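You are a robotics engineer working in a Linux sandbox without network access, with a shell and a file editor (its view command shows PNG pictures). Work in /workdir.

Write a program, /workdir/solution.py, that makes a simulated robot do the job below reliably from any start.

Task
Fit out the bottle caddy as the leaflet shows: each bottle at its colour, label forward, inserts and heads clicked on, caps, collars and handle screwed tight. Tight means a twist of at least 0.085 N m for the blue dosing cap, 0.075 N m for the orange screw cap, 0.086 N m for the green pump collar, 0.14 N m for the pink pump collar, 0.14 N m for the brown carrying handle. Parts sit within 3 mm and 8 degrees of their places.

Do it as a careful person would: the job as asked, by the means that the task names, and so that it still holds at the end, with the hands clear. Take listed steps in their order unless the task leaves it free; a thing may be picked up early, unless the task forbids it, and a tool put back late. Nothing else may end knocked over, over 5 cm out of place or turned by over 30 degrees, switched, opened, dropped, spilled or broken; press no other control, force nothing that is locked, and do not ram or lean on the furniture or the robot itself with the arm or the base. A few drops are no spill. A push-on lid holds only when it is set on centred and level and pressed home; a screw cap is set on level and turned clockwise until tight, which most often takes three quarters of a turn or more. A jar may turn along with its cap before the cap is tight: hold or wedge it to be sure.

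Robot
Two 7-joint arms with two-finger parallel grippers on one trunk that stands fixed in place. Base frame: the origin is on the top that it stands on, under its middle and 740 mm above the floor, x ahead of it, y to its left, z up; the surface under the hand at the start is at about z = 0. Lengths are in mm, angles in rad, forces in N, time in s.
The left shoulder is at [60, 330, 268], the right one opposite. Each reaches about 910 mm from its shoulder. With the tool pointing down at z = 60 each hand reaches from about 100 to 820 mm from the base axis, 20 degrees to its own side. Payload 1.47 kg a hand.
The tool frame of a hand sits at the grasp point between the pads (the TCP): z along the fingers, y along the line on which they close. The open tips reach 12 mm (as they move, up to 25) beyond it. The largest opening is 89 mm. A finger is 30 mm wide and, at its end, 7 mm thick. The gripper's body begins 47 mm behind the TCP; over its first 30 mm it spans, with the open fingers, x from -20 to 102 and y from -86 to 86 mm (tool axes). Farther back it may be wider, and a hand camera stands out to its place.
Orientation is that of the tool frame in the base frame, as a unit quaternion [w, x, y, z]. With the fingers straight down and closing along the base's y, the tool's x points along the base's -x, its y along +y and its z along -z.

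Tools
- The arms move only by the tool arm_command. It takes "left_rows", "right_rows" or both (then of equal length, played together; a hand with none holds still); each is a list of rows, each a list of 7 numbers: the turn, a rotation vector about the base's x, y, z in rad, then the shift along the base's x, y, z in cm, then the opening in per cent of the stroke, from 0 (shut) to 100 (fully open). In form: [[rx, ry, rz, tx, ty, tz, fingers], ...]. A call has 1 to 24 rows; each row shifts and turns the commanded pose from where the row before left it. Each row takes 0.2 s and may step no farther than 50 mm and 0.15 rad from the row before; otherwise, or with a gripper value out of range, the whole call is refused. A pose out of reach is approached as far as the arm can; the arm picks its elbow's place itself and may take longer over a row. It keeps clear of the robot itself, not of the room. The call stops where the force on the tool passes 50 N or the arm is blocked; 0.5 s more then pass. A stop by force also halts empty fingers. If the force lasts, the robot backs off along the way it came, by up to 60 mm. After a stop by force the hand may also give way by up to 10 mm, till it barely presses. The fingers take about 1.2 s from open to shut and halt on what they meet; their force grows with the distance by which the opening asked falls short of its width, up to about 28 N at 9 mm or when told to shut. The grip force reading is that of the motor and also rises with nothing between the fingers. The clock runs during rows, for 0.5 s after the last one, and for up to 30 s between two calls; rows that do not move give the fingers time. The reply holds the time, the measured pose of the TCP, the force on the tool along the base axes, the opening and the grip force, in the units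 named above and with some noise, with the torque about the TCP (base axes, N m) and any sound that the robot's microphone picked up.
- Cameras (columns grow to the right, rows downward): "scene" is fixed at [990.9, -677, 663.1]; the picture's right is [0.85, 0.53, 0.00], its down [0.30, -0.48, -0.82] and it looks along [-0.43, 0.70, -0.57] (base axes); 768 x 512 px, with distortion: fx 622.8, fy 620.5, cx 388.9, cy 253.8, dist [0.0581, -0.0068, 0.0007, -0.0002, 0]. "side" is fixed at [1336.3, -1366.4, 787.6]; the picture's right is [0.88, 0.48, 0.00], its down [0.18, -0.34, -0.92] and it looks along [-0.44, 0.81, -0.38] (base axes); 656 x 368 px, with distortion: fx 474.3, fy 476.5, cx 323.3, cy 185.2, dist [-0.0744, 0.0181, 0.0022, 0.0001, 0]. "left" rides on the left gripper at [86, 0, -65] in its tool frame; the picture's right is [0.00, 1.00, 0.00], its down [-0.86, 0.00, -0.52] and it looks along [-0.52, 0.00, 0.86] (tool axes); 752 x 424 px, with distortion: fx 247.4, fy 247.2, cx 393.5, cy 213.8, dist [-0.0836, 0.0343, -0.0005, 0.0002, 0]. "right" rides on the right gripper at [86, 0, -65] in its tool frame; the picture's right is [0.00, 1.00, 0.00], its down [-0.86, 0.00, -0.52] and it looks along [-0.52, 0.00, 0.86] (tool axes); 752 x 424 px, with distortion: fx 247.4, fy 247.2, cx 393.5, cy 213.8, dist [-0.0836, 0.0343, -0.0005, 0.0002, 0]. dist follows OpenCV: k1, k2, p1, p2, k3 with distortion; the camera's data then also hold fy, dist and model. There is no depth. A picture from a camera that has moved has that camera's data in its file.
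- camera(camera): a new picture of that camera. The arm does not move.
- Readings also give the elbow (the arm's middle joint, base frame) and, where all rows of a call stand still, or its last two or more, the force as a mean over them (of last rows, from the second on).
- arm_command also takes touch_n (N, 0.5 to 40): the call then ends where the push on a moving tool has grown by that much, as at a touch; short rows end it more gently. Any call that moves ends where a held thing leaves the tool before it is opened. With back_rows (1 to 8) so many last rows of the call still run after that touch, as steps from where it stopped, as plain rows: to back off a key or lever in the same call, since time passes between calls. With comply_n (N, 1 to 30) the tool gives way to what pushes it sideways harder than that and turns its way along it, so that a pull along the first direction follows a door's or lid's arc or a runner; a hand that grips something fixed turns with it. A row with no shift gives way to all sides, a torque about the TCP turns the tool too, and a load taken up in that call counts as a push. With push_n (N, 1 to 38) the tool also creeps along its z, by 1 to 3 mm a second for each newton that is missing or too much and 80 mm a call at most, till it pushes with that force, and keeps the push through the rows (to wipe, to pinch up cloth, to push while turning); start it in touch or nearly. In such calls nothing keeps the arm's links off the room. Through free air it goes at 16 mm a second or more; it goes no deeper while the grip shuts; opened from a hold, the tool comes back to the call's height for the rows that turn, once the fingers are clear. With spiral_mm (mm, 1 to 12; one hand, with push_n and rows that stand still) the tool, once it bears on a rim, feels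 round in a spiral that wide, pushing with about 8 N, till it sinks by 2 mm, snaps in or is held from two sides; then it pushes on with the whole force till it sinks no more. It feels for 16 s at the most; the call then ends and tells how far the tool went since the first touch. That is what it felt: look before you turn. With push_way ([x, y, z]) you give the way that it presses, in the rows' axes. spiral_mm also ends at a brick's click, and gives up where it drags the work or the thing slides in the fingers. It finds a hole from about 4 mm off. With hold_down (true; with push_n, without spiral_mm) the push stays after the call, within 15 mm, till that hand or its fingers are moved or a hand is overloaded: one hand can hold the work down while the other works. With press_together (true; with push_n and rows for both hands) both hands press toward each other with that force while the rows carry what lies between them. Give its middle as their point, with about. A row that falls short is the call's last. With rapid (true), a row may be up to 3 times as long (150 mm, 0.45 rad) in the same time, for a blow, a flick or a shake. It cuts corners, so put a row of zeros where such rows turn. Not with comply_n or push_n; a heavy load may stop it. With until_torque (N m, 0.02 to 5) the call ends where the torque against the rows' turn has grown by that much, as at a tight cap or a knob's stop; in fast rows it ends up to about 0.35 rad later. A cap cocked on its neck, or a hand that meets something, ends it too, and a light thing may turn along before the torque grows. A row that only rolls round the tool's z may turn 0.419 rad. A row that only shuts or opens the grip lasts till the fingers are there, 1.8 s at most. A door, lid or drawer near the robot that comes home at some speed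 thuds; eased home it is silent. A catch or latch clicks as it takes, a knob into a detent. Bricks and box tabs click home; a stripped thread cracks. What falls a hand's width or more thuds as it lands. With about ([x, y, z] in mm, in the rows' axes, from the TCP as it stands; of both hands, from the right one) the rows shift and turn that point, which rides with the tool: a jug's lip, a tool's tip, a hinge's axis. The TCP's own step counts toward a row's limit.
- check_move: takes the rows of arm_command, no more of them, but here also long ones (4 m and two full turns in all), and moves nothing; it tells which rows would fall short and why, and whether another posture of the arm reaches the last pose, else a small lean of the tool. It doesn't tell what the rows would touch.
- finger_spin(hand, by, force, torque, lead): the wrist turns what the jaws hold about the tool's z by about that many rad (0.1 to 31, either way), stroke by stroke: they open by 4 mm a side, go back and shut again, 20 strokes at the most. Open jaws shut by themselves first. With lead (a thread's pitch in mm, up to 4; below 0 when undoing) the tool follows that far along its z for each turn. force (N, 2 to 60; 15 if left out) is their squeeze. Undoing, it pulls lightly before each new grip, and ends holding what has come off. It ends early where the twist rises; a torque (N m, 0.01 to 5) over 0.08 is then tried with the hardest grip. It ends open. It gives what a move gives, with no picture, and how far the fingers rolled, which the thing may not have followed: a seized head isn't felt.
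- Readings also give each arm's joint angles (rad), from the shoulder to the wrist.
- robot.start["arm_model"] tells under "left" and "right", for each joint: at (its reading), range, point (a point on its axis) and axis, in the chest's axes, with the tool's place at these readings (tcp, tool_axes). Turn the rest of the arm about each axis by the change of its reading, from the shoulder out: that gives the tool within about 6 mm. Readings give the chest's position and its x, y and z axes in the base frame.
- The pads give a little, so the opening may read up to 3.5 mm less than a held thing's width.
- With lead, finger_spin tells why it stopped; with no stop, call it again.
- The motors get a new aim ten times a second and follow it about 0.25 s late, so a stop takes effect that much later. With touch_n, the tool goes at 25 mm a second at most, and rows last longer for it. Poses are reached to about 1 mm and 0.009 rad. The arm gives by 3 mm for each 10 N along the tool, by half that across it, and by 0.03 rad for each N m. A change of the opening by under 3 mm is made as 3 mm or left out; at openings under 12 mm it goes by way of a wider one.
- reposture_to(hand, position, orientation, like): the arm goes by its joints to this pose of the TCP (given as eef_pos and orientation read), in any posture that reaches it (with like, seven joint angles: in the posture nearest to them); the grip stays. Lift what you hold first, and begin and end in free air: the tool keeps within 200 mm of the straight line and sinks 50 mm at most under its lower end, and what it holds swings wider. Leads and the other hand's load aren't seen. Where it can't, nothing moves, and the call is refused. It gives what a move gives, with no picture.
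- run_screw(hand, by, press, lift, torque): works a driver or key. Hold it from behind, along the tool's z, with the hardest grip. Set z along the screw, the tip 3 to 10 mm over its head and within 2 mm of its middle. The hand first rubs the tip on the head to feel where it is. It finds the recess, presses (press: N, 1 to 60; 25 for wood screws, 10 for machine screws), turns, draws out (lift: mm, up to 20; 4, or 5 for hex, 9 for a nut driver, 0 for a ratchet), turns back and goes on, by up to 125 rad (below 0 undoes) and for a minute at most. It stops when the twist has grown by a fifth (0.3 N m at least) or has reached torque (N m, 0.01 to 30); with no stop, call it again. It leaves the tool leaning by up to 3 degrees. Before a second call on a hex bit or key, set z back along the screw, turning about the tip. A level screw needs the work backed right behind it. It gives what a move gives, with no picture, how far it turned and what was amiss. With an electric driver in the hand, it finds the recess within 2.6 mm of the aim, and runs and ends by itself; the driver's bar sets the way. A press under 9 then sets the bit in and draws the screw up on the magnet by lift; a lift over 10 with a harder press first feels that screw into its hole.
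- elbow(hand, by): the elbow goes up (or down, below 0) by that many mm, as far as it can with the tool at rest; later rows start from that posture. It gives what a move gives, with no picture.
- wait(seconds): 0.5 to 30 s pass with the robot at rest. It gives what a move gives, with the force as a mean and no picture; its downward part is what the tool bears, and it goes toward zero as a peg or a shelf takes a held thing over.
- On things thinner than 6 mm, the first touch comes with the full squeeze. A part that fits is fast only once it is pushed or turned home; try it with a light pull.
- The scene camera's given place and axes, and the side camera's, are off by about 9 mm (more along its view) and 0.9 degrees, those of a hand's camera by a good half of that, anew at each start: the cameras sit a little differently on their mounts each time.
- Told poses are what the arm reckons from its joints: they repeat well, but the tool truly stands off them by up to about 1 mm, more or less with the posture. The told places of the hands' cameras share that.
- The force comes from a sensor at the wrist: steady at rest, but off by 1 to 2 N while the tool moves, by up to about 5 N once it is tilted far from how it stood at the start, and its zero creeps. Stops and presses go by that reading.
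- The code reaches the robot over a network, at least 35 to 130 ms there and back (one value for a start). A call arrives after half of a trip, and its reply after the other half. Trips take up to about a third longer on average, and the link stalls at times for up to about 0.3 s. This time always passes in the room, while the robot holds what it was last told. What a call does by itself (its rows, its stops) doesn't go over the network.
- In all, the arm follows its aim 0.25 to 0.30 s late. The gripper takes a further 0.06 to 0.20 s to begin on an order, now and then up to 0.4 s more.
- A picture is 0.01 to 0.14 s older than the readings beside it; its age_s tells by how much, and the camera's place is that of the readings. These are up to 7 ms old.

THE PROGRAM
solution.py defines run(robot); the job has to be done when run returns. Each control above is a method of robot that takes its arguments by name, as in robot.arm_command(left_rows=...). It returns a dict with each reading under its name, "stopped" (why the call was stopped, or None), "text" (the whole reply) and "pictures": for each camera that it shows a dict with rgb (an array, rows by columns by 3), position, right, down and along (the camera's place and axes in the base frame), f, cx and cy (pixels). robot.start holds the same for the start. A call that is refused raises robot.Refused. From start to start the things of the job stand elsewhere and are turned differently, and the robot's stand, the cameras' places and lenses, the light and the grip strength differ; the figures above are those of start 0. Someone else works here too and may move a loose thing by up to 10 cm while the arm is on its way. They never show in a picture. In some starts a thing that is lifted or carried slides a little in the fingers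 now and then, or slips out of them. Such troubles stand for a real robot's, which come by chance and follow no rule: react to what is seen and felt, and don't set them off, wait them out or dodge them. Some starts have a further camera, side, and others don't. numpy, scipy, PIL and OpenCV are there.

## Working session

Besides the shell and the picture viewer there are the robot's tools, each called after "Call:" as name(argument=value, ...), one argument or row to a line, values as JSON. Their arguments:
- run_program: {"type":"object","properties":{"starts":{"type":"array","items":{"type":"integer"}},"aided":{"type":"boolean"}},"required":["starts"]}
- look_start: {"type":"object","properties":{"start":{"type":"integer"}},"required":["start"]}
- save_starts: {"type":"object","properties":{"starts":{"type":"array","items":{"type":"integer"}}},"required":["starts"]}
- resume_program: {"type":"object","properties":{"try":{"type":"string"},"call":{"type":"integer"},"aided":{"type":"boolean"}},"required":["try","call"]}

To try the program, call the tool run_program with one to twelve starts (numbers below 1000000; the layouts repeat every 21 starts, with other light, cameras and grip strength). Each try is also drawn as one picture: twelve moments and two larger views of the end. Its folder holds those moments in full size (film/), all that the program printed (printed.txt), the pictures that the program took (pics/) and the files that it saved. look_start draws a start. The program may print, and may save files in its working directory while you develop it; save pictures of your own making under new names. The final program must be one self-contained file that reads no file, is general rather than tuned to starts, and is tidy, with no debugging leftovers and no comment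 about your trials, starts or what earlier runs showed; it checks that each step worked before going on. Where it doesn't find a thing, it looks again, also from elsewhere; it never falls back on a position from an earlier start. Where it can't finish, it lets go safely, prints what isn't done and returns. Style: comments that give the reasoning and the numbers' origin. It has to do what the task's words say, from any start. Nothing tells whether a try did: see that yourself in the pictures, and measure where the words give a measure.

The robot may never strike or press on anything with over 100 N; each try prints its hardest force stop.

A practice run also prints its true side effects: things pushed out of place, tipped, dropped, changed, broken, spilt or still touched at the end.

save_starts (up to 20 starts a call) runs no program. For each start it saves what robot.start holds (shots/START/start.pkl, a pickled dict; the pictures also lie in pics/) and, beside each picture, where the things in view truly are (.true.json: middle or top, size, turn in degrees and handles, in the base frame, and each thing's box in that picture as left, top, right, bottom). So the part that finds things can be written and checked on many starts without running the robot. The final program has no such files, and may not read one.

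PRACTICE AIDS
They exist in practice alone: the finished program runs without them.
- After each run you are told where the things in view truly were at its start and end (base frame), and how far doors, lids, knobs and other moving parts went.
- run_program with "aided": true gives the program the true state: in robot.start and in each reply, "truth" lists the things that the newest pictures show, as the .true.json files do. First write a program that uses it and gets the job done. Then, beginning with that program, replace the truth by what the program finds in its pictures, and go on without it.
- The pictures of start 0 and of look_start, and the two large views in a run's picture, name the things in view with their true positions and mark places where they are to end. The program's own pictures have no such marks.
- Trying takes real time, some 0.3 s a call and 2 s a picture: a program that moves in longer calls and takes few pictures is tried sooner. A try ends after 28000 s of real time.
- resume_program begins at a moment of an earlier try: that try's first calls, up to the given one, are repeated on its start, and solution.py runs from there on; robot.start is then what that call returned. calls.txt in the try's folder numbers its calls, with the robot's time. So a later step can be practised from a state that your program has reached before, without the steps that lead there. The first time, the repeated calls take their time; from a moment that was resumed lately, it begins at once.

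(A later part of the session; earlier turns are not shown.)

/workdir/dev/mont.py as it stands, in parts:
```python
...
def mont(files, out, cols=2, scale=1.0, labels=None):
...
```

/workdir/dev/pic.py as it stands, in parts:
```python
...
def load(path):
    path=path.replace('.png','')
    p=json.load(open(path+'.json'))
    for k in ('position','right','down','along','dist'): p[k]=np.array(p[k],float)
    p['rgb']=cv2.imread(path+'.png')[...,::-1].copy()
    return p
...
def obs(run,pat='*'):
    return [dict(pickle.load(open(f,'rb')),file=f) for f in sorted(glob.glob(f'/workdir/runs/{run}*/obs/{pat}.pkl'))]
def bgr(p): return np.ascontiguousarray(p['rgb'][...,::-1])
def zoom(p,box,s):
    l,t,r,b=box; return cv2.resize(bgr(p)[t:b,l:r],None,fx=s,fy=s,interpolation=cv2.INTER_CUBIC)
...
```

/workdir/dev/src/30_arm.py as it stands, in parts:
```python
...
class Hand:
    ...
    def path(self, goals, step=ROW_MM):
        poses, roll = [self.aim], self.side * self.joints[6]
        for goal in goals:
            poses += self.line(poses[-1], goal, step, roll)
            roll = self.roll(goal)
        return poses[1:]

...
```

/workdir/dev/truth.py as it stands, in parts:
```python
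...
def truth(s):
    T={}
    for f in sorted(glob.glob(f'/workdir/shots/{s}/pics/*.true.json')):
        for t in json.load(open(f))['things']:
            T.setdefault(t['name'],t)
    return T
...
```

```bash
cd /workdir; ls; ls dev dev/src dev/exp runs
```

```text
dev
pics
runs
shots
solution.py
start0
view
dev:
__pycache__
build.py
cal1.py
crop_layouts.py
exp
lib.py
mont.py
pic.py
src
truth.py
xb.py

dev/exp:
aid.py
e1.py
e2.py
e3.py
e4.py
e5.py
e6.py
e7.py
hooks.py
survey1.py
survey2.py

dev/src:
00_geometry.py
30_arm.py

runs:
003_start0
004_start0
005_start11
006_start11
007_start1
008_start12
008_start14
008_start15
008_start29
009_start11
010_start11
011_start11
012_start11
013_start11
014_start11
015_start11
016_start11
017_start11
018_start11
019_start0
019_start1
019_start10
019_start2
019_start3
019_start4
019_start5
019_start6
019_start7
019_start8
019_start9
```

```bash
cd /workdir; cat dev/src/00_geometry.py dev/src/30_arm.py
```

```text
"""Fit out the bottle caddy: bottles, inserts, caps, pumps, collars, heads, handle.

Lengths are in mm, angles in rad, forces in N. Everything is found with the two hand cameras by
fitting solid models of the parts to the pictures; each part is looked at again just before it is
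gripped, in the fingers, and after it is fitted.
"""
import itertools
import math

import cv2
import numpy as np
from scipy import ndimage
from scipy.optimize import least_squares
from scipy.spatial import ConvexHull, cKDTree
from scipy.spatial.transform import Rotation

# ---------------------------------------------------------------------------------------------
# Geometry
# ---------------------------------------------------------------------------------------------

PI = math.pi
X, Y, Z = np.eye(3)


class Trouble(Exception):
    """A step did not work out; the caller may look again and try anew."""


def turn(rotvec):
    return Rotation.from_rotvec(np.array(rotvec, float)).as_matrix()


def rotvec(matrix):
    return Rotation.from_matrix(matrix).as_rotvec()


def wrap(angle):
    return (angle + PI) % (2 * PI) - PI


def norm(vector):
    return float(np.linalg.norm(vector))


def unit(vector):
    return np.asarray(vector, float) / max(norm(vector), 1e-9)


def flat(vector):
    return np.array([vector[0], vector[1], 0.0])


def heading(vector):
    return math.atan2(vector[1], vector[0])


def toward(angle):
    return np.array([math.cos(angle), math.sin(angle), 0.0])


def angle_between(a, b):
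    return math.atan2(norm(np.cross(a, b)), float(np.dot(a, b)))


def swing(a, b):
    """The shortest rotation that takes direction a to direction b."""
    axis = np.cross(a, b)
    if norm(axis) < 1e-9:
        axis = np.cross(a, X if abs(a[0]) < 0.9 else Y)
    return turn(unit(axis) * angle_between(a, b))


def smoothstep(value, low, high):
    return np.clip((value - low) / (high - low), 0.0, 1.0)


class Pose:
    """A rigid placement: rotation R (its columns are the axes) and position p."""

    def __init__(self, R=None, p=(0, 0, 0)):
        self.R = np.eye(3) if R is None else np.asarray(R, float)
        self.p = np.array(p, float)

    def __matmul__(self, other):
        return Pose(self.R @ other.R, self.R @ other.p + self.p)

    def __call__(self, points):
        return np.asarray(points, float) @ self.R.T + self.p

    def inverse(self):
        return Pose(self.R.T, -self.R.T @ self.p)

    def shifted(self, by):
        return Pose(self.R, self.p + by)

    def turned(self, by, about=None):
        about = self.p if about is None else about
        return Pose(turn(by) @ self.R, turn(by) @ (self.p - about) + about)

    @property
    def axis(self):
        return self.R[:, 2]

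    @property
    def tilt(self):
        return angle_between(self.axis, Z)


def pointing_down(camera_heading):
    """Tool axes with the fingers straight down and the camera (tool x) on that side."""
    x = toward(camera_heading)
    return np.column_stack([x, np.cross(-Z, x), -Z])


def tool_axes(fingers, camera_side):
    """Tool axes from the direction of the fingers and, roughly, the side of the camera."""
    z = unit(fingers)
    y = unit(np.cross(z, camera_side))
    return np.column_stack([np.cross(y, z), y, z])
# ---------------------------------------------------------------------------------------------
# Arms
# ---------------------------------------------------------------------------------------------

STROKE = 88.7            # the opening that reads at 100 per cent
ROW_MM, ROW_RAD = 45.0, 0.14    # just under what a row may step
# Lowest and highest joint angles used. Joint 1: below 0.3 the shoulder's housing swings forward
# to where the leaflet stands. Joint 4: short of a stretched arm. Joint 6: short of the straight
# wrist, where it would flip. Joint 7 ends at 3.05, and there the arm would swing its elbow instead.
SAFE_JOINTS = np.array([[0.3, -1.3, -2.4, 0.5, -2.0, 0.2, -2.9],
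                        [2.0, 1.15, 2.4, 2.95, 2.0, 2.8, 2.9]])
# The camera's told place and axes (right, down, along) in the tool frame.
NOMINAL_MOUNT = Pose(np.column_stack([Y, unit([-0.856, 0, -0.517]), unit([-0.517, 0, 0.856])]),
                     [86.3, 0, -65.0])


def tip_reach(opening):
    """How far the tips stand beyond the TCP: they swing on 55 mm links, from 12 to 25 mm."""
    return math.sqrt(55.0 ** 2 - (opening / 2 - 8.9) ** 2) - 30.0


class Link:
    """Passes calls to the robot and keeps the newest readings."""

    def __init__(self, robot):
        self.robot = robot
        self.readings = dict(robot.start)

    def call(self, name, **arguments):
        try:
            reply = getattr(self.robot, name)(**arguments)
        except self.robot.Refused as refusal:
            raise Trouble(f"{name} was refused: {refusal}") from refusal
        self.readings.update(reply)
        return reply


class Kinematics:
    """One arm's joints as told in arm_model, to judge reach and to place the wrist."""

    def __init__(self, start, name):
        model = start["arm_model"][name]
        chest = Pose(np.array(start["chest axes"]).T, start["chest position"])
        self.at = np.array(model["at"])
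        self.limits = np.array(model["range"])
        self.points = chest(model["point"])
        self.axes = np.array(model["axis"]) @ chest.R.T
        self.axes /= np.linalg.norm(self.axes, axis=1, keepdims=True)
        self.tool = chest @ Pose(turn(rotvec(np.array(model["tool_axes"]).T)), model["tcp"])

    def forward(self, joints):
        """The tool's pose, and each joint's point and axis."""
        turns = turn(self.axes * (joints - self.at)[:, None])
        chain, points, axes = Pose(), [], []
        for point, axis, R in zip(self.points, self.axes, turns):
            points.append(chain.R @ point + chain.p)
            axes.append(chain.R @ axis)
            chain = chain @ Pose(R, point - R @ point)
        return chain @ self.tool, np.array(points), np.array(axes)

    def solve(self, goal, joints, free=np.ones(7)):
        """The joints that reach the goal with the least travel, which is how the arm itself
        chooses. None if they would leave their safe ranges."""
        joints = np.array(joints, float)
        for _ in range(20):
            tool, points, axes = self.forward(joints)
            error = np.r_[(goal.p - tool.p) / 300, rotvec(goal.R @ tool.R.T)]
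            if norm(error) < 4e-3:
                return joints if ((joints > SAFE_JOINTS[0]) & (joints < SAFE_JOINTS[1])).all() else None
            jacobian = np.vstack([np.cross(axes, tool.p - points).T / 300, axes.T]) * free
            step = jacobian.T @ np.linalg.solve(jacobian @ jacobian.T + 1e-4 * np.eye(6), error)
            joints += step * min(1.0, 0.4 / max(np.abs(step).max(), 1e-9))
        return None

    def follow(self, poses, joints):
        """The joints at the end of a path, or None if it cannot be followed safely."""
        for pose in poses:
            if joints is not None:
                joints = self.solve(pose, joints)
        return joints


class Hand:
    """One arm with its gripper and camera."""

    def __init__(self, link, name):
        self.link, self.name = link, name
        self.side = 1 if name == "left" else -1
        self.arm = Kinematics(link.robot.start, name)
        self.shoulder = self.arm.points[0]
        self.mount = NOMINAL_MOUNT     # until it is calibrated
        self.balance = np.ones(3)      # the camera's white balance
        self.offset = Pose()           # pose by the camera's data less pose as read
        self.asked = STROKE            # opening last asked for
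        self.load, self.hold = None, None    # the part in the fingers, and its pose in the tool frame
        self.note_offset(link.robot.start["pictures"][name])
        self.aim = self.pose           # the commanded pose, which rows go on from

    # Readings

    def reading(self, what):
        return np.array(self.link.readings[f"{self.name}_{what}"], float)

    @property
    def read_pose(self):
        w, x, y, z = self.reading("orientation")
        return Pose(Rotation.from_quat([x, y, z, w]).as_matrix(), self.reading("eef_pos"))

    @property
    def pose(self):
        read = self.read_pose
        return Pose(self.offset.R @ read.R, read.p + self.offset.p)

    @property
    def opening(self):
        return float(self.reading("opening"))

    @property
    def force(self):
        return self.reading("force")

    @property
    def joints(self):
        return self.reading("joint angles")

    def note_offset(self, picture):
        """Readings and camera data differ by a steady half millimetre; the camera's frame is used."""
        axes = np.column_stack([picture["right"], picture["down"], picture["along"]])
        tool = Pose(turn(rotvec(axes)), picture["position"]) @ NOMINAL_MOUNT.inverse()
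        read = self.read_pose
        self.offset = Pose(tool.R @ read.R.T, tool.p - read.p)
        return tool

    def look(self):
        picture = self.link.call("camera", camera=self.name)["pictures"][self.name]
        return View(picture, self, self.note_offset(picture))

    # Paths

    def roll(self, pose):
        """The camera's side, measured from straight away from the shoulder: about joint 7's angle."""
        upright = swing(pose.axis, -Z) @ pose.R
        return wrap(heading(upright[:, 0]) - heading(pose.p - self.shoulder))

    def line(self, start, goal, step=ROW_MM, start_roll=None):
        """Poses from start to goal, rolling the way that stays within the wrist's range."""
        first = self.roll(start)
        if start_roll is not None:
            first = start_roll + wrap(first - start_roll)
        last = self.roll(goal)
        if abs(wrap(last - first)) < 0.3:
            last = first + wrap(last - first)
        leans = [rotvec(swing(-Z, pose.axis)) for pose in (start, goal)]
        count = max(1, math.ceil(norm(goal.p - start.p) / step),
                    math.ceil(angle_between(start.R[:, 0], goal.R[:, 0]) / ROW_RAD))
        while True:
            poses = []
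            for share in np.arange(1, count + 1) / count:
                p = start.p + share * (goal.p - start.p)
                side = first + share * (last - first) + heading(p - self.shoulder)
                poses.append(Pose(turn(leans[0] + share * (leans[1] - leans[0])) @ pointing_down(side), p))
            worst = max(norm(rotvec(b.R @ a.R.T)) for a, b in zip([start] + poses, poses))
            if worst <= ROW_RAD + 1e-6:
                return poses
            count = max(count + 1, math.ceil(count * worst / ROW_RAD))

    def path(self, goals, step=ROW_MM):
        poses, roll = [self.aim], self.side * self.joints[6]
        for goal in goals:
            poses += self.line(poses[-1], goal, step, roll)
            roll = self.roll(goal)
        return poses[1:]

    def postures(self, pose):
        """Elbow-up joint angles for a pose, one set for each of a few turns of the shoulder."""
        inward = -self.side * heading(pose.p - self.shoulder)
        for first in (0.8, 1.1, 0.55, 1.4, 0.35):
            seed = [first, 0.1, inward - first, 1.8, 0.0, 1.1, self.side * self.roll(pose)]
            joints = self.arm.solve(pose, seed, free=np.arange(7) > 0)
            if joints is not None:
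                yield joints

    def take_posture(self, joints):
        w = Rotation.from_matrix(self.read_pose.R).as_quat()
        reply = self.link.call("reposture_to", hand=self.name, position=self.read_pose.p.tolist(),
                               orientation=[w[3], *w[:3]], like=joints.tolist())
        self.aim = self.pose
        if reply["stopped"]:
            raise Trouble(f"{self.name} arm stopped: {reply['stopped']}")

    def prepare(self, *goals):
        """Sets the elbow anew, if that is needed to pass through these goals safely."""
        poses = self.path(goals)
        if self.arm.follow(poses, self.joints) is None:
            for joints in self.postures(self.aim):
                if self.arm.follow(poses, joints) is not None:
                    return self.take_posture(joints)
            raise Trouble(f"the {self.name} arm has no safe posture for that move")

    # Motion

    def play(self, poses, **options):
        """Runs through the poses, one a row. Returns why the arm stopped early, or None."""
        for first in range(0, len(poses), 24):
            batch = poses[first:first + 24]
            rows = [[*rotvec(b.R @ a.R.T), *((b.p - a.p) / 10), min(100.0, self.asked / STROKE * 100)]
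                    for a, b in zip([self.aim] + batch, batch)]
            reply = self.link.call("arm_command", **options,
                                   **{f"{self.name}_rows": [[float(v) for v in row] for row in rows]})
            self.aim = batch[-1]
            problem = reply["stopped"] or ("out of reach" if "out of reach" in reply["text"] else None)
            if problem:
                self.aim = self.pose
                return problem
        return None

    def move(self, *goals, step=ROW_MM):
        """A move through free air; it is trouble if anything stops it."""
        problem = self.play(self.path(goals, step))
        if problem:
            raise Trouble(f"{self.name} arm stopped: {problem}")
        # The tool sticks within half a millimetre of its aim, either way, so averaging the
        # readings finds the aim again after a stop has left it uncertain.
        pose = self.pose
        self.aim = self.aim.turned(0.25 * rotvec(pose.R @ self.aim.R.T)).shifted(0.25 * (pose.p - self.aim.p))

    def grip(self, opening):
        self.asked = float(np.clip(opening, 0.0, STROKE))
        self.play([self.aim])
```

```bash
cd /workdir; cat dev/build.py dev/exp/hooks.py dev/exp/survey2.py dev/pic.py dev/truth.py dev/mont.py
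```

```text
"""build.py [experiment]: dev/src/*.py -> dev/lib.py and solution.py"""
import sys, glob
src=''.join(open(f).read().rstrip('\n')+'\n\n\n' for f in sorted(glob.glob('/workdir/dev/src/*.py'))).rstrip('\n')+'\n'
open('/workdir/dev/lib.py','w').write(src)
for extra in sys.argv[1:]: src+='\n\n'+open(extra).read()
open('/workdir/solution.py','w').write(src)
compile(src,'solution.py','exec')
# ---- development hooks ----
import os, pickle, time
np.set_printoptions(precision=2,suppress=True,linewidth=220)
os.makedirs('obs',exist_ok=True)
class View:
    n=0
    def __init__(s,picture,hand,tool):
        View.n+=1
        p=dict(picture); p['cam']=hand.name; p['st']={k:v for k,v in hand.link.readings.items() if k not in('pictures','arm_model')}
        pickle.dump(p,open('obs/%03d_%s_survey.pkl'%(View.n,hand.name),'wb'))
def survey_poses(hand):
    for y,rolls in ((370,(-2.4,-0.8,0.8,2.4)),(125,(2.4,0.8,-0.8,-2.4))):
        centre=np.array([490,hand.side*y,230.])
        for r in rolls:
            side=heading(centre-hand.shoulder)+hand.side*r
            yield Pose(pointing_down(side),centre+40*toward(side))
def run(robot):
    link=Link(robot); L,R=Hand(link,'left'),Hand(link,'right')
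    def go(h,g):
        t=link.readings['time']; j=h.joints; h.prepare(g)
        if link.readings['time']>t: print('repost',h.name,j,h.joints,'%.1f'%(link.readings['time']-t),file=log)
        h.move(g)
    log=open('log.txt','w')
    def park(h): go(h,Pose(pointing_down(h.side*-2.0),[400,h.side*440,270]))
    park(L)
    for h in (R,L):
        for g in survey_poses(h):
            go(h,g); h.play([h.aim]); h.look()
        park(h)
    print([l for l in link.readings['text'].split('\n') if 'press' in l or 'lean' in l])
import json, cv2, numpy as np
def load(path):
    path=path.replace('.png','')
    p=json.load(open(path+'.json'))
    for k in ('position','right','down','along','dist'): p[k]=np.array(p[k],float)
    p['rgb']=cv2.imread(path+'.png')[...,::-1].copy()
    return p
def proj(p,P):
    d=np.atleast_2d(P)-p['position']
    x=d@p['right']/(d@p['along']); y=d@p['down']/(d@p['along'])
    k1,k2,p1,p2,k3=p['dist']; r2=x*x+y*y; g=1+k1*r2+k2*r2*r2+k3*r2**3
    xd=x*g+2*p1*x*y+p2*(r2+2*x*x); yd=y*g+p1*(r2+2*y*y)+2*p2*x*y
    return np.stack([p['f']*xd+p['cx'],p['fy']*yd+p['cy']],1)
def rays(p,uv):
    K=np.array([[p['f'],0,p['cx']],[0,p['fy'],p['cy']],[0,0,1]])
    n=cv2.undistortPointsIter(np.array(uv,float).reshape(-1,1,2),K,p['dist'],None,None,(3,50,1e-8)).reshape(-1,2)
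    d=n[:,:1]*p['right']+n[:,1:]*p['down']+p['along']
    return d/np.linalg.norm(d,axis=1,keepdims=True)
def tri(obs):
    A=np.zeros((3,3)); b=np.zeros(3)
    for p,uv in obs:
        d=rays(p,[uv])[0]; M=np.eye(3)-np.outer(d,d); A+=M; b+=M@p['position']
    return np.linalg.solve(A,b)
def onz(p,uv,z):
    d=rays(p,uv); return p['position']+d*((z-p['position'][2])/d[:,2])[:,None]
import pickle, glob
def obs(run,pat='*'):
    return [dict(pickle.load(open(f,'rb')),file=f) for f in sorted(glob.glob(f'/workdir/runs/{run}*/obs/{pat}.pkl'))]
def bgr(p): return np.ascontiguousarray(p['rgb'][...,::-1])
def zoom(p,box,s):
    l,t,r,b=box; return cv2.resize(bgr(p)[t:b,l:r],None,fx=s,fy=s,interpolation=cv2.INTER_CUBIC)
from scipy.spatial.transform import Rotation as Rot
CAL={11:{'right':[0.507,-0.208,-1.534,-0.194,0.169,-0.332],'left':[3.273,6.761,-3.934,0.151,0.161,0.407]},
     0:{'right':[-0.545,1.085,-10.163,-0.065,0.034,-0.016],'left':[2.577,-1.794,-6.715,-0.19,-0.066,-0.204]}}
def fix(p,s):
    x=np.array(CAL[s][p['cam']]); R=np.stack([p['right'],p['down'],p['along']],1); p=dict(p)
    p['position']=p['position']+R@x[:3]; R=R@Rot.from_rotvec(np.radians(x[3:])).as_matrix()
    p['right'],p['down'],p['along']=R.T; return p
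def toolpose(p,h):
    q=p['st'][h+'_orientation']; return np.array(p['st'][h+'_eef_pos']),Rot.from_quat([*q[1:],q[0]]).as_matrix()
def rect(p,o,u,v,ur,vr,s=6,grid=10,gain=1):
    U,V=np.meshgrid(np.arange(ur[0]*s,ur[1]*s)/s,np.arange(vr[0]*s,vr[1]*s)/s)
    uv=proj(p,np.array(o)+U.reshape(-1,1)*u+V.reshape(-1,1)*v).astype(np.float32)
    im=cv2.remap(bgr(p),uv[:,0].reshape(U.shape),uv[:,1].reshape(U.shape),cv2.INTER_CUBIC)
    im=np.clip(255*(im/255.)**(1/gain),0,255).astype(np.uint8)
    ov=im.copy()
    for a in range(int(np.ceil(ur[0]/grid))*grid,ur[1],grid):
        x=int((a-ur[0])*s); cv2.line(ov,(x,0),(x,9999),(0,255,255),1); cv2.putText(im,str(a),(x+1,28),0,0.35,(0,0,255),1); cv2.putText(ov,str(a),(x+1,28),0,0.35,(0,0,255),1)
    for a in range(int(np.ceil(vr[0]/grid))*grid,vr[1],grid):
        y=int((a-vr[0])*s); cv2.line(ov,(0,y),(9999,y),(0,255,255),1); cv2.putText(im,str(a),(1,y-1),0,0.35,(0,0,255),1); cv2.putText(ov,str(a),(1,y-1),0,0.35,(0,0,255),1)
    return cv2.addWeighted(im,0.7,ov,0.3,0)
CAL.update({12: {'right': [-1.039, -2.06, 8.509, 0.152, 0.265, 0.082], 'left': [2.715, -4.321, 1.516, -0.04, 0.602, 0.066]}, 14: {'right': [0.427, 1.924, 1.657, -0.022, 0.02, -0.216], 'left': [0.98, -0.916, -5.915, -0.231, 0.388, 0.085]}, 15: {'right': [4.971, 2.908, -7.04, -0.126, -0.061, -0.012], 'left': [-8.422, -5.139, 3.078, -0.113, -0.252, 0.058]}, 29: {'right': [-2.502, -6.657, -10.898, -0.173, -0.339, -0.155], 'left': [-3.683, -2.998, 1.721, -0.517, -0.213, 0.113]}})
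import json,glob,pickle
def truth(s):
    T={}
    for f in sorted(glob.glob(f'/workdir/shots/{s}/pics/*.true.json')):
        for t in json.load(open(f))['things']:
            T.setdefault(t['name'],t)
    return T
def start(s): return pickle.load(open(f'/workdir/shots/{s}/start.pkl','rb'))
import sys, cv2, numpy as np
def mont(files, out, cols=2, scale=1.0, labels=None):
    ims=[cv2.imread(f) if isinstance(f,str) else f for f in files]
    h=max(i.shape[0] for i in ims); w=max(i.shape[1] for i in ims)
    rows=(len(ims)+cols-1)//cols
    M=np.zeros((rows*h,cols*w,3),np.uint8)
    for k,i in enumerate(ims):
        r,c=divmod(k,cols); M[r*h:r*h+i.shape[0],c*w:c*w+i.shape[1]]=i
        t=labels[k] if labels else (files[k] if isinstance(files[k],str) else '')
        cv2.putText(M,str(t)[-40:],(c*w+4,r*h+14),cv2.FONT_HERSHEY_SIMPLEX,0.5,(0,255,255),1)
    if scale!=1: M=cv2.resize(M,None,fx=scale,fy=scale,interpolation=cv2.INTER_AREA if scale<1 else cv2.INTER_CUBIC)
    cv2.imwrite(out,M)
if __name__=='__main__':
    mont(sys.argv[4:],sys.argv[1],int(sys.argv[2]),float(sys.argv[3]))
```

```bash
cd /workdir; cat dev/exp/aid.py; ls runs/019_start0/obs; cat runs/019_start0/log.txt; python -c "
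import sys; sys.path.insert(0,'dev')
from truth import *
T=truth(0)
for k,v in T.items(): print(k,{a:b for a,b in v.items() if a not in('name','box')})
"
python -c "
import sys; sys.path.insert(0,'dev')
from pic import *; from mont import mont
o=obs('019_start0/','*')
print(len(o))
" ; python - <<'E'
import sys; sys.path.insert(0,'/workdir/dev')
from pic import *; from mont import mont
o=[pickle.load(open(f,'rb')) for f in sorted(glob.glob('/workdir/runs/019_start0/obs/*.pkl'))]
print(o[0].keys())
mont([bgr(p) for p in o],'/workdir/view/a.png',4,0.6,labels=[str(i) for i in range(16)])
E
```

```text
# ---- aided helpers ----
def setup(robot):
    global link,L,R,rb
    if len(robot.start.get('pictures',{}))<3:
        robot.start['pictures']={n:robot.camera(camera=n)['pictures'][n] for n in('left','right')}
    rb=robot; link=Link(robot); L,R=Hand(link,'left'),Hand(link,'right')
    for h in (L,R): h.asked=h.opening if h.reading('finger_force')<5 else 0.
TT={}
def T(cam='scene'):
    r=link.call('camera',camera=cam)
    for t in r['truth']: TT[t['name']]=t
    return TT
def find(key): return [t for n,t in TT.items() if key in n][0]
def show(*keys):
    T()
    for k in keys:
        t=find(k); print('  TRUE',k,t['centre'],t['yaw'],t['tilt'])
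def caddy():
    t=find('caddy'); a=math.radians(t['yaw']); return Pose(turn(Z*a),[*t['centre'][:2],8])
def down(p,a): return Pose(pointing_down(a),p)
def st(h,tag=''):
    r=link.readings; t=r['text']; i=t.find('sound')
    print(tag,'t%.0f'%r['time'],'p',h.pose.p,'F',h.force,'M',h.reading('torque'),'w%.1f'%h.opening,r.get('stopped'),r.get('sound',''))
def best(h,p,angles):
    return min(angles,key=lambda a:abs(h.roll(down(p,a))))
def pick(h,p,a,w,high=200):
    h.asked=min(STROKE,w+24)
    h.move(down([*h.aim.p[:2],max(high,h.aim.p[2])],heading(h.aim.R[:,0])),down([p[0],p[1],high],a),down(p,a)); h.grip(0); st(h,'gripped'); h.move(down([p[0],p[1],high],a))
def touch(h,dz,n=3,step=4):
    r=h.play(h.path([h.aim.shifted(-Z*dz)],step),touch_n=n); st(h,'touch'); return r
def release(h,w,high=200):
    h.grip(w+16); h.move(Pose(h.aim.R,[*h.aim.p[:2],high]))
def park(h): h.move(Pose(h.aim.R,[*h.aim.p[:2],260]),Pose(pointing_down(h.side*-2.0),[380,h.side*420,260]))
POCK={'blue':-120,'green':-50,'orange':50,'pink':120}
class View:
    n=0
    def __init__(s,picture,hand,tool):
        View.n+=1
        p=dict(picture); p['cam']=hand.name; p['st']={k:v for k,v in hand.link.readings.items() if k not in('pictures','arm_model')}
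        pickle.dump(p,open('obs/%03d_%s.pkl'%(View.n,hand.name),'wb'))
def settle(h,goal,n=3):
    for k in range(n):
        e=goal.p-h.pose.p
        if norm(e[:2])<0.3: break
        h.play([h.aim.shifted(e)]); print('   settle',e,'->',goal.p-h.pose.p)
def extra():
    t=link.readings['text'].split('\n'); return [l for l in t if not l.startswith(('time','left_','right_','chest','right joints','left joints'))]
001_right_survey.pkl
002_right_survey.pkl
003_right_survey.pkl
004_right_survey.pkl
005_right_survey.pkl
006_right_survey.pkl
007_right_survey.pkl
008_right_survey.pkl
009_left_survey.pkl
010_left_survey.pkl
011_left_survey.pkl
012_left_survey.pkl
013_left_survey.pkl
014_left_survey.pkl
015_left_survey.pkl
016_left_survey.pkl
repost right [ 0.29 -0.03 -0.31  2.07 -0.01  1.1  -0.73] [ 0.72 -0.04 -0.74  2.07 -0.03  1.1  -0.72] 1.4
repost right [ 0.55 -0.08 -0.04  2.12 -0.    1.09 -2.34] [ 0.73 -0.08 -0.22  2.12 -0.02  1.09 -2.33] 1.0
repost left [ 0.55 -0.08 -0.05  2.12 -0.    1.09 -2.34] [ 0.76 -0.08 -0.25  2.12 -0.02  1.09 -2.33] 1.0
wooden bottle caddy {'centre': [394.0, 64.0, 33.0], 'size': [310.0, 70.0, 50.0], 'yaw': -107.0, 'tilt': 0, 'foot_top_z': [8.0, 58.0]}
blue bottle {'centre': [405.0, -387.0, 22.0], 'size': [44.0, 44.0, 100.0], 'yaw': -154.0, 'tilt': 90, 'foot_top_z': [0.0, 44.0]}
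green bottle {'centre': [501.0, -172.0, 58.0], 'size': [44.0, 44.0, 100.0], 'yaw': -108.0, 'tilt': 0, 'foot_top_z': [8.0, 108.0]}
orange bottle {'centre': [432.0, -241.0, 58.0], 'size': [44.0, 44.0, 100.0], 'yaw': -4.0, 'tilt': 0, 'foot_top_z': [8.0, 108.0]}
pink bottle {'centre': [364.0, -144.0, 58.0], 'size': [44.0, 44.0, 100.0], 'yaw': -5.0, 'tilt': 0, 'foot_top_z': [8.0, 108.0]}
thin spray pump {'centre': [399.0, 274.0, 71.0], 'size': [22.0, 22.0, 110.0], 'yaw': 90.0, 'tilt': 0, 'foot_top_z': [16.0, 126.0]}
thick foam pump {'centre': [558.0, 369.0, 20.0], 'size': [34.0, 34.0, 110.0], 'yaw': 0.0, 'tilt': 83, 'foot_top_z': [-6.0, 46.0]}
pale blue pour spout {'centre': [657.0, -285.0, 15.0], 'size': [30.0, 30.0, 21.0], 'yaw': 119.0, 'tilt': 29, 'foot_top_z': [-5.0, 34.0]}
blue dosing cap {'centre': [562.0, -275.0, 24.0], 'size': [37.0, 37.0, 31.0], 'yaw': 7.0, 'tilt': 0, 'foot_top_z': [8.0, 39.0]}
pale orange dropper plug {'centre': [529.0, 18.0, 17.0], 'size': [25.0, 25.0, 18.0], 'yaw': -119.0, 'tilt': 0, 'foot_top_z': [8.0, 26.0]}
orange screw cap {'centre': [538.0, -69.0, 22.0], 'size': [32.0, 32.0, 28.0], 'yaw': -130.0, 'tilt': 0, 'foot_top_z': [8.0, 36.0]}
green pump collar {'centre': [611.0, 193.0, 17.0], 'size': [29.0, 29.0, 18.0], 'yaw': 92.0, 'tilt': 0, 'foot_top_z': [8.0, 26.0]}
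green spray head {'centre': [634.0, 336.0, 17.0], 'size': [16.0, 19.0, 18.0], 'yaw': -105.0, 'tilt': 0, 'foot_top_z': [8.0, 26.0]}
pink pump collar {'centre': [504.0, 273.0, 17.0], 'size': [41.0, 41.0, 18.0], 'yaw': 90.0, 'tilt': 0, 'foot_top_z': [8.0, 26.0]}
pink foam head {'centre': [476.0, 373.0, 17.0], 'size': [26.0, 38.0, 18.0], 'yaw': -59.0, 'tilt': 0, 'foot_top_z': [8.0, 26.0]}
brown carrying handle {'centre': [643.0, 102.0, 17.0], 'size': [34.0, 34.0, 152.0], 'yaw': 53.0, 'tilt': 82, 'foot_top_z': [-13.0, 47.0]}
0
dict_keys(['position', 'right', 'down', 'along', 'f', 'cx', 'cy', 'fy', 'dist', 'model', 'age_s', 'rgb', 'cam', 'st'])
```

View /workdir/view/a.png

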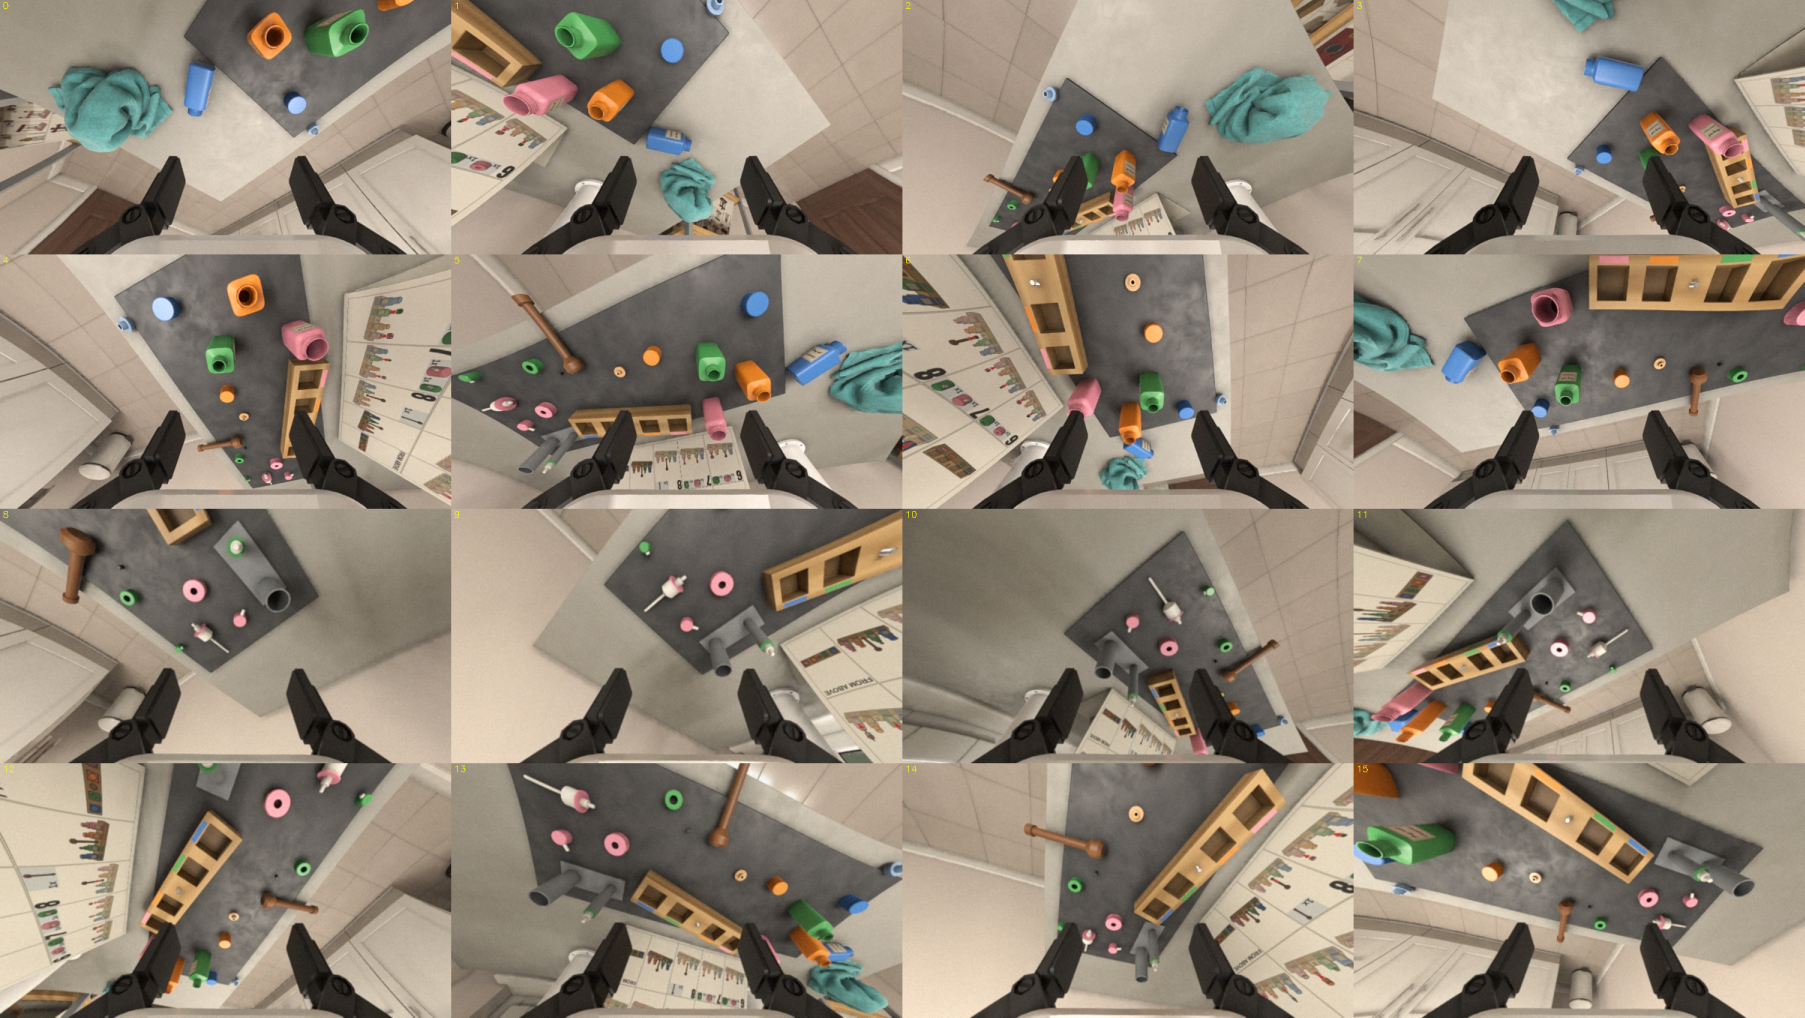

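```bash
cd /workdir; python - <<'E'
import sys; sys.path.insert(0,'/workdir/dev')
from pic import *; from mont import mont
ims=[]
for s,c in ((0,'right'),(3,'left')):
    o=[pickle.load(open(f,'rb')) for f in sorted(glob.glob(f'/workdir/runs/019_start{s}/obs/*{c}*.pkl'))]
    m=np.max([p['rgb'] for p in o],0)
    md=np.median([p['rgb'] for p in o],0).astype(np.uint8)
    md=(255*(md/255.)**0.5).astype(np.uint8)
    ims+= [zoom({'rgb':m},(130,240,640,424),3),zoom({'rgb':md},(130,240,640,424),3)]
mont(ims[:3],'view/a.png',1,1,labels=['max','median','max'])
E
```

```text
(no output)
```

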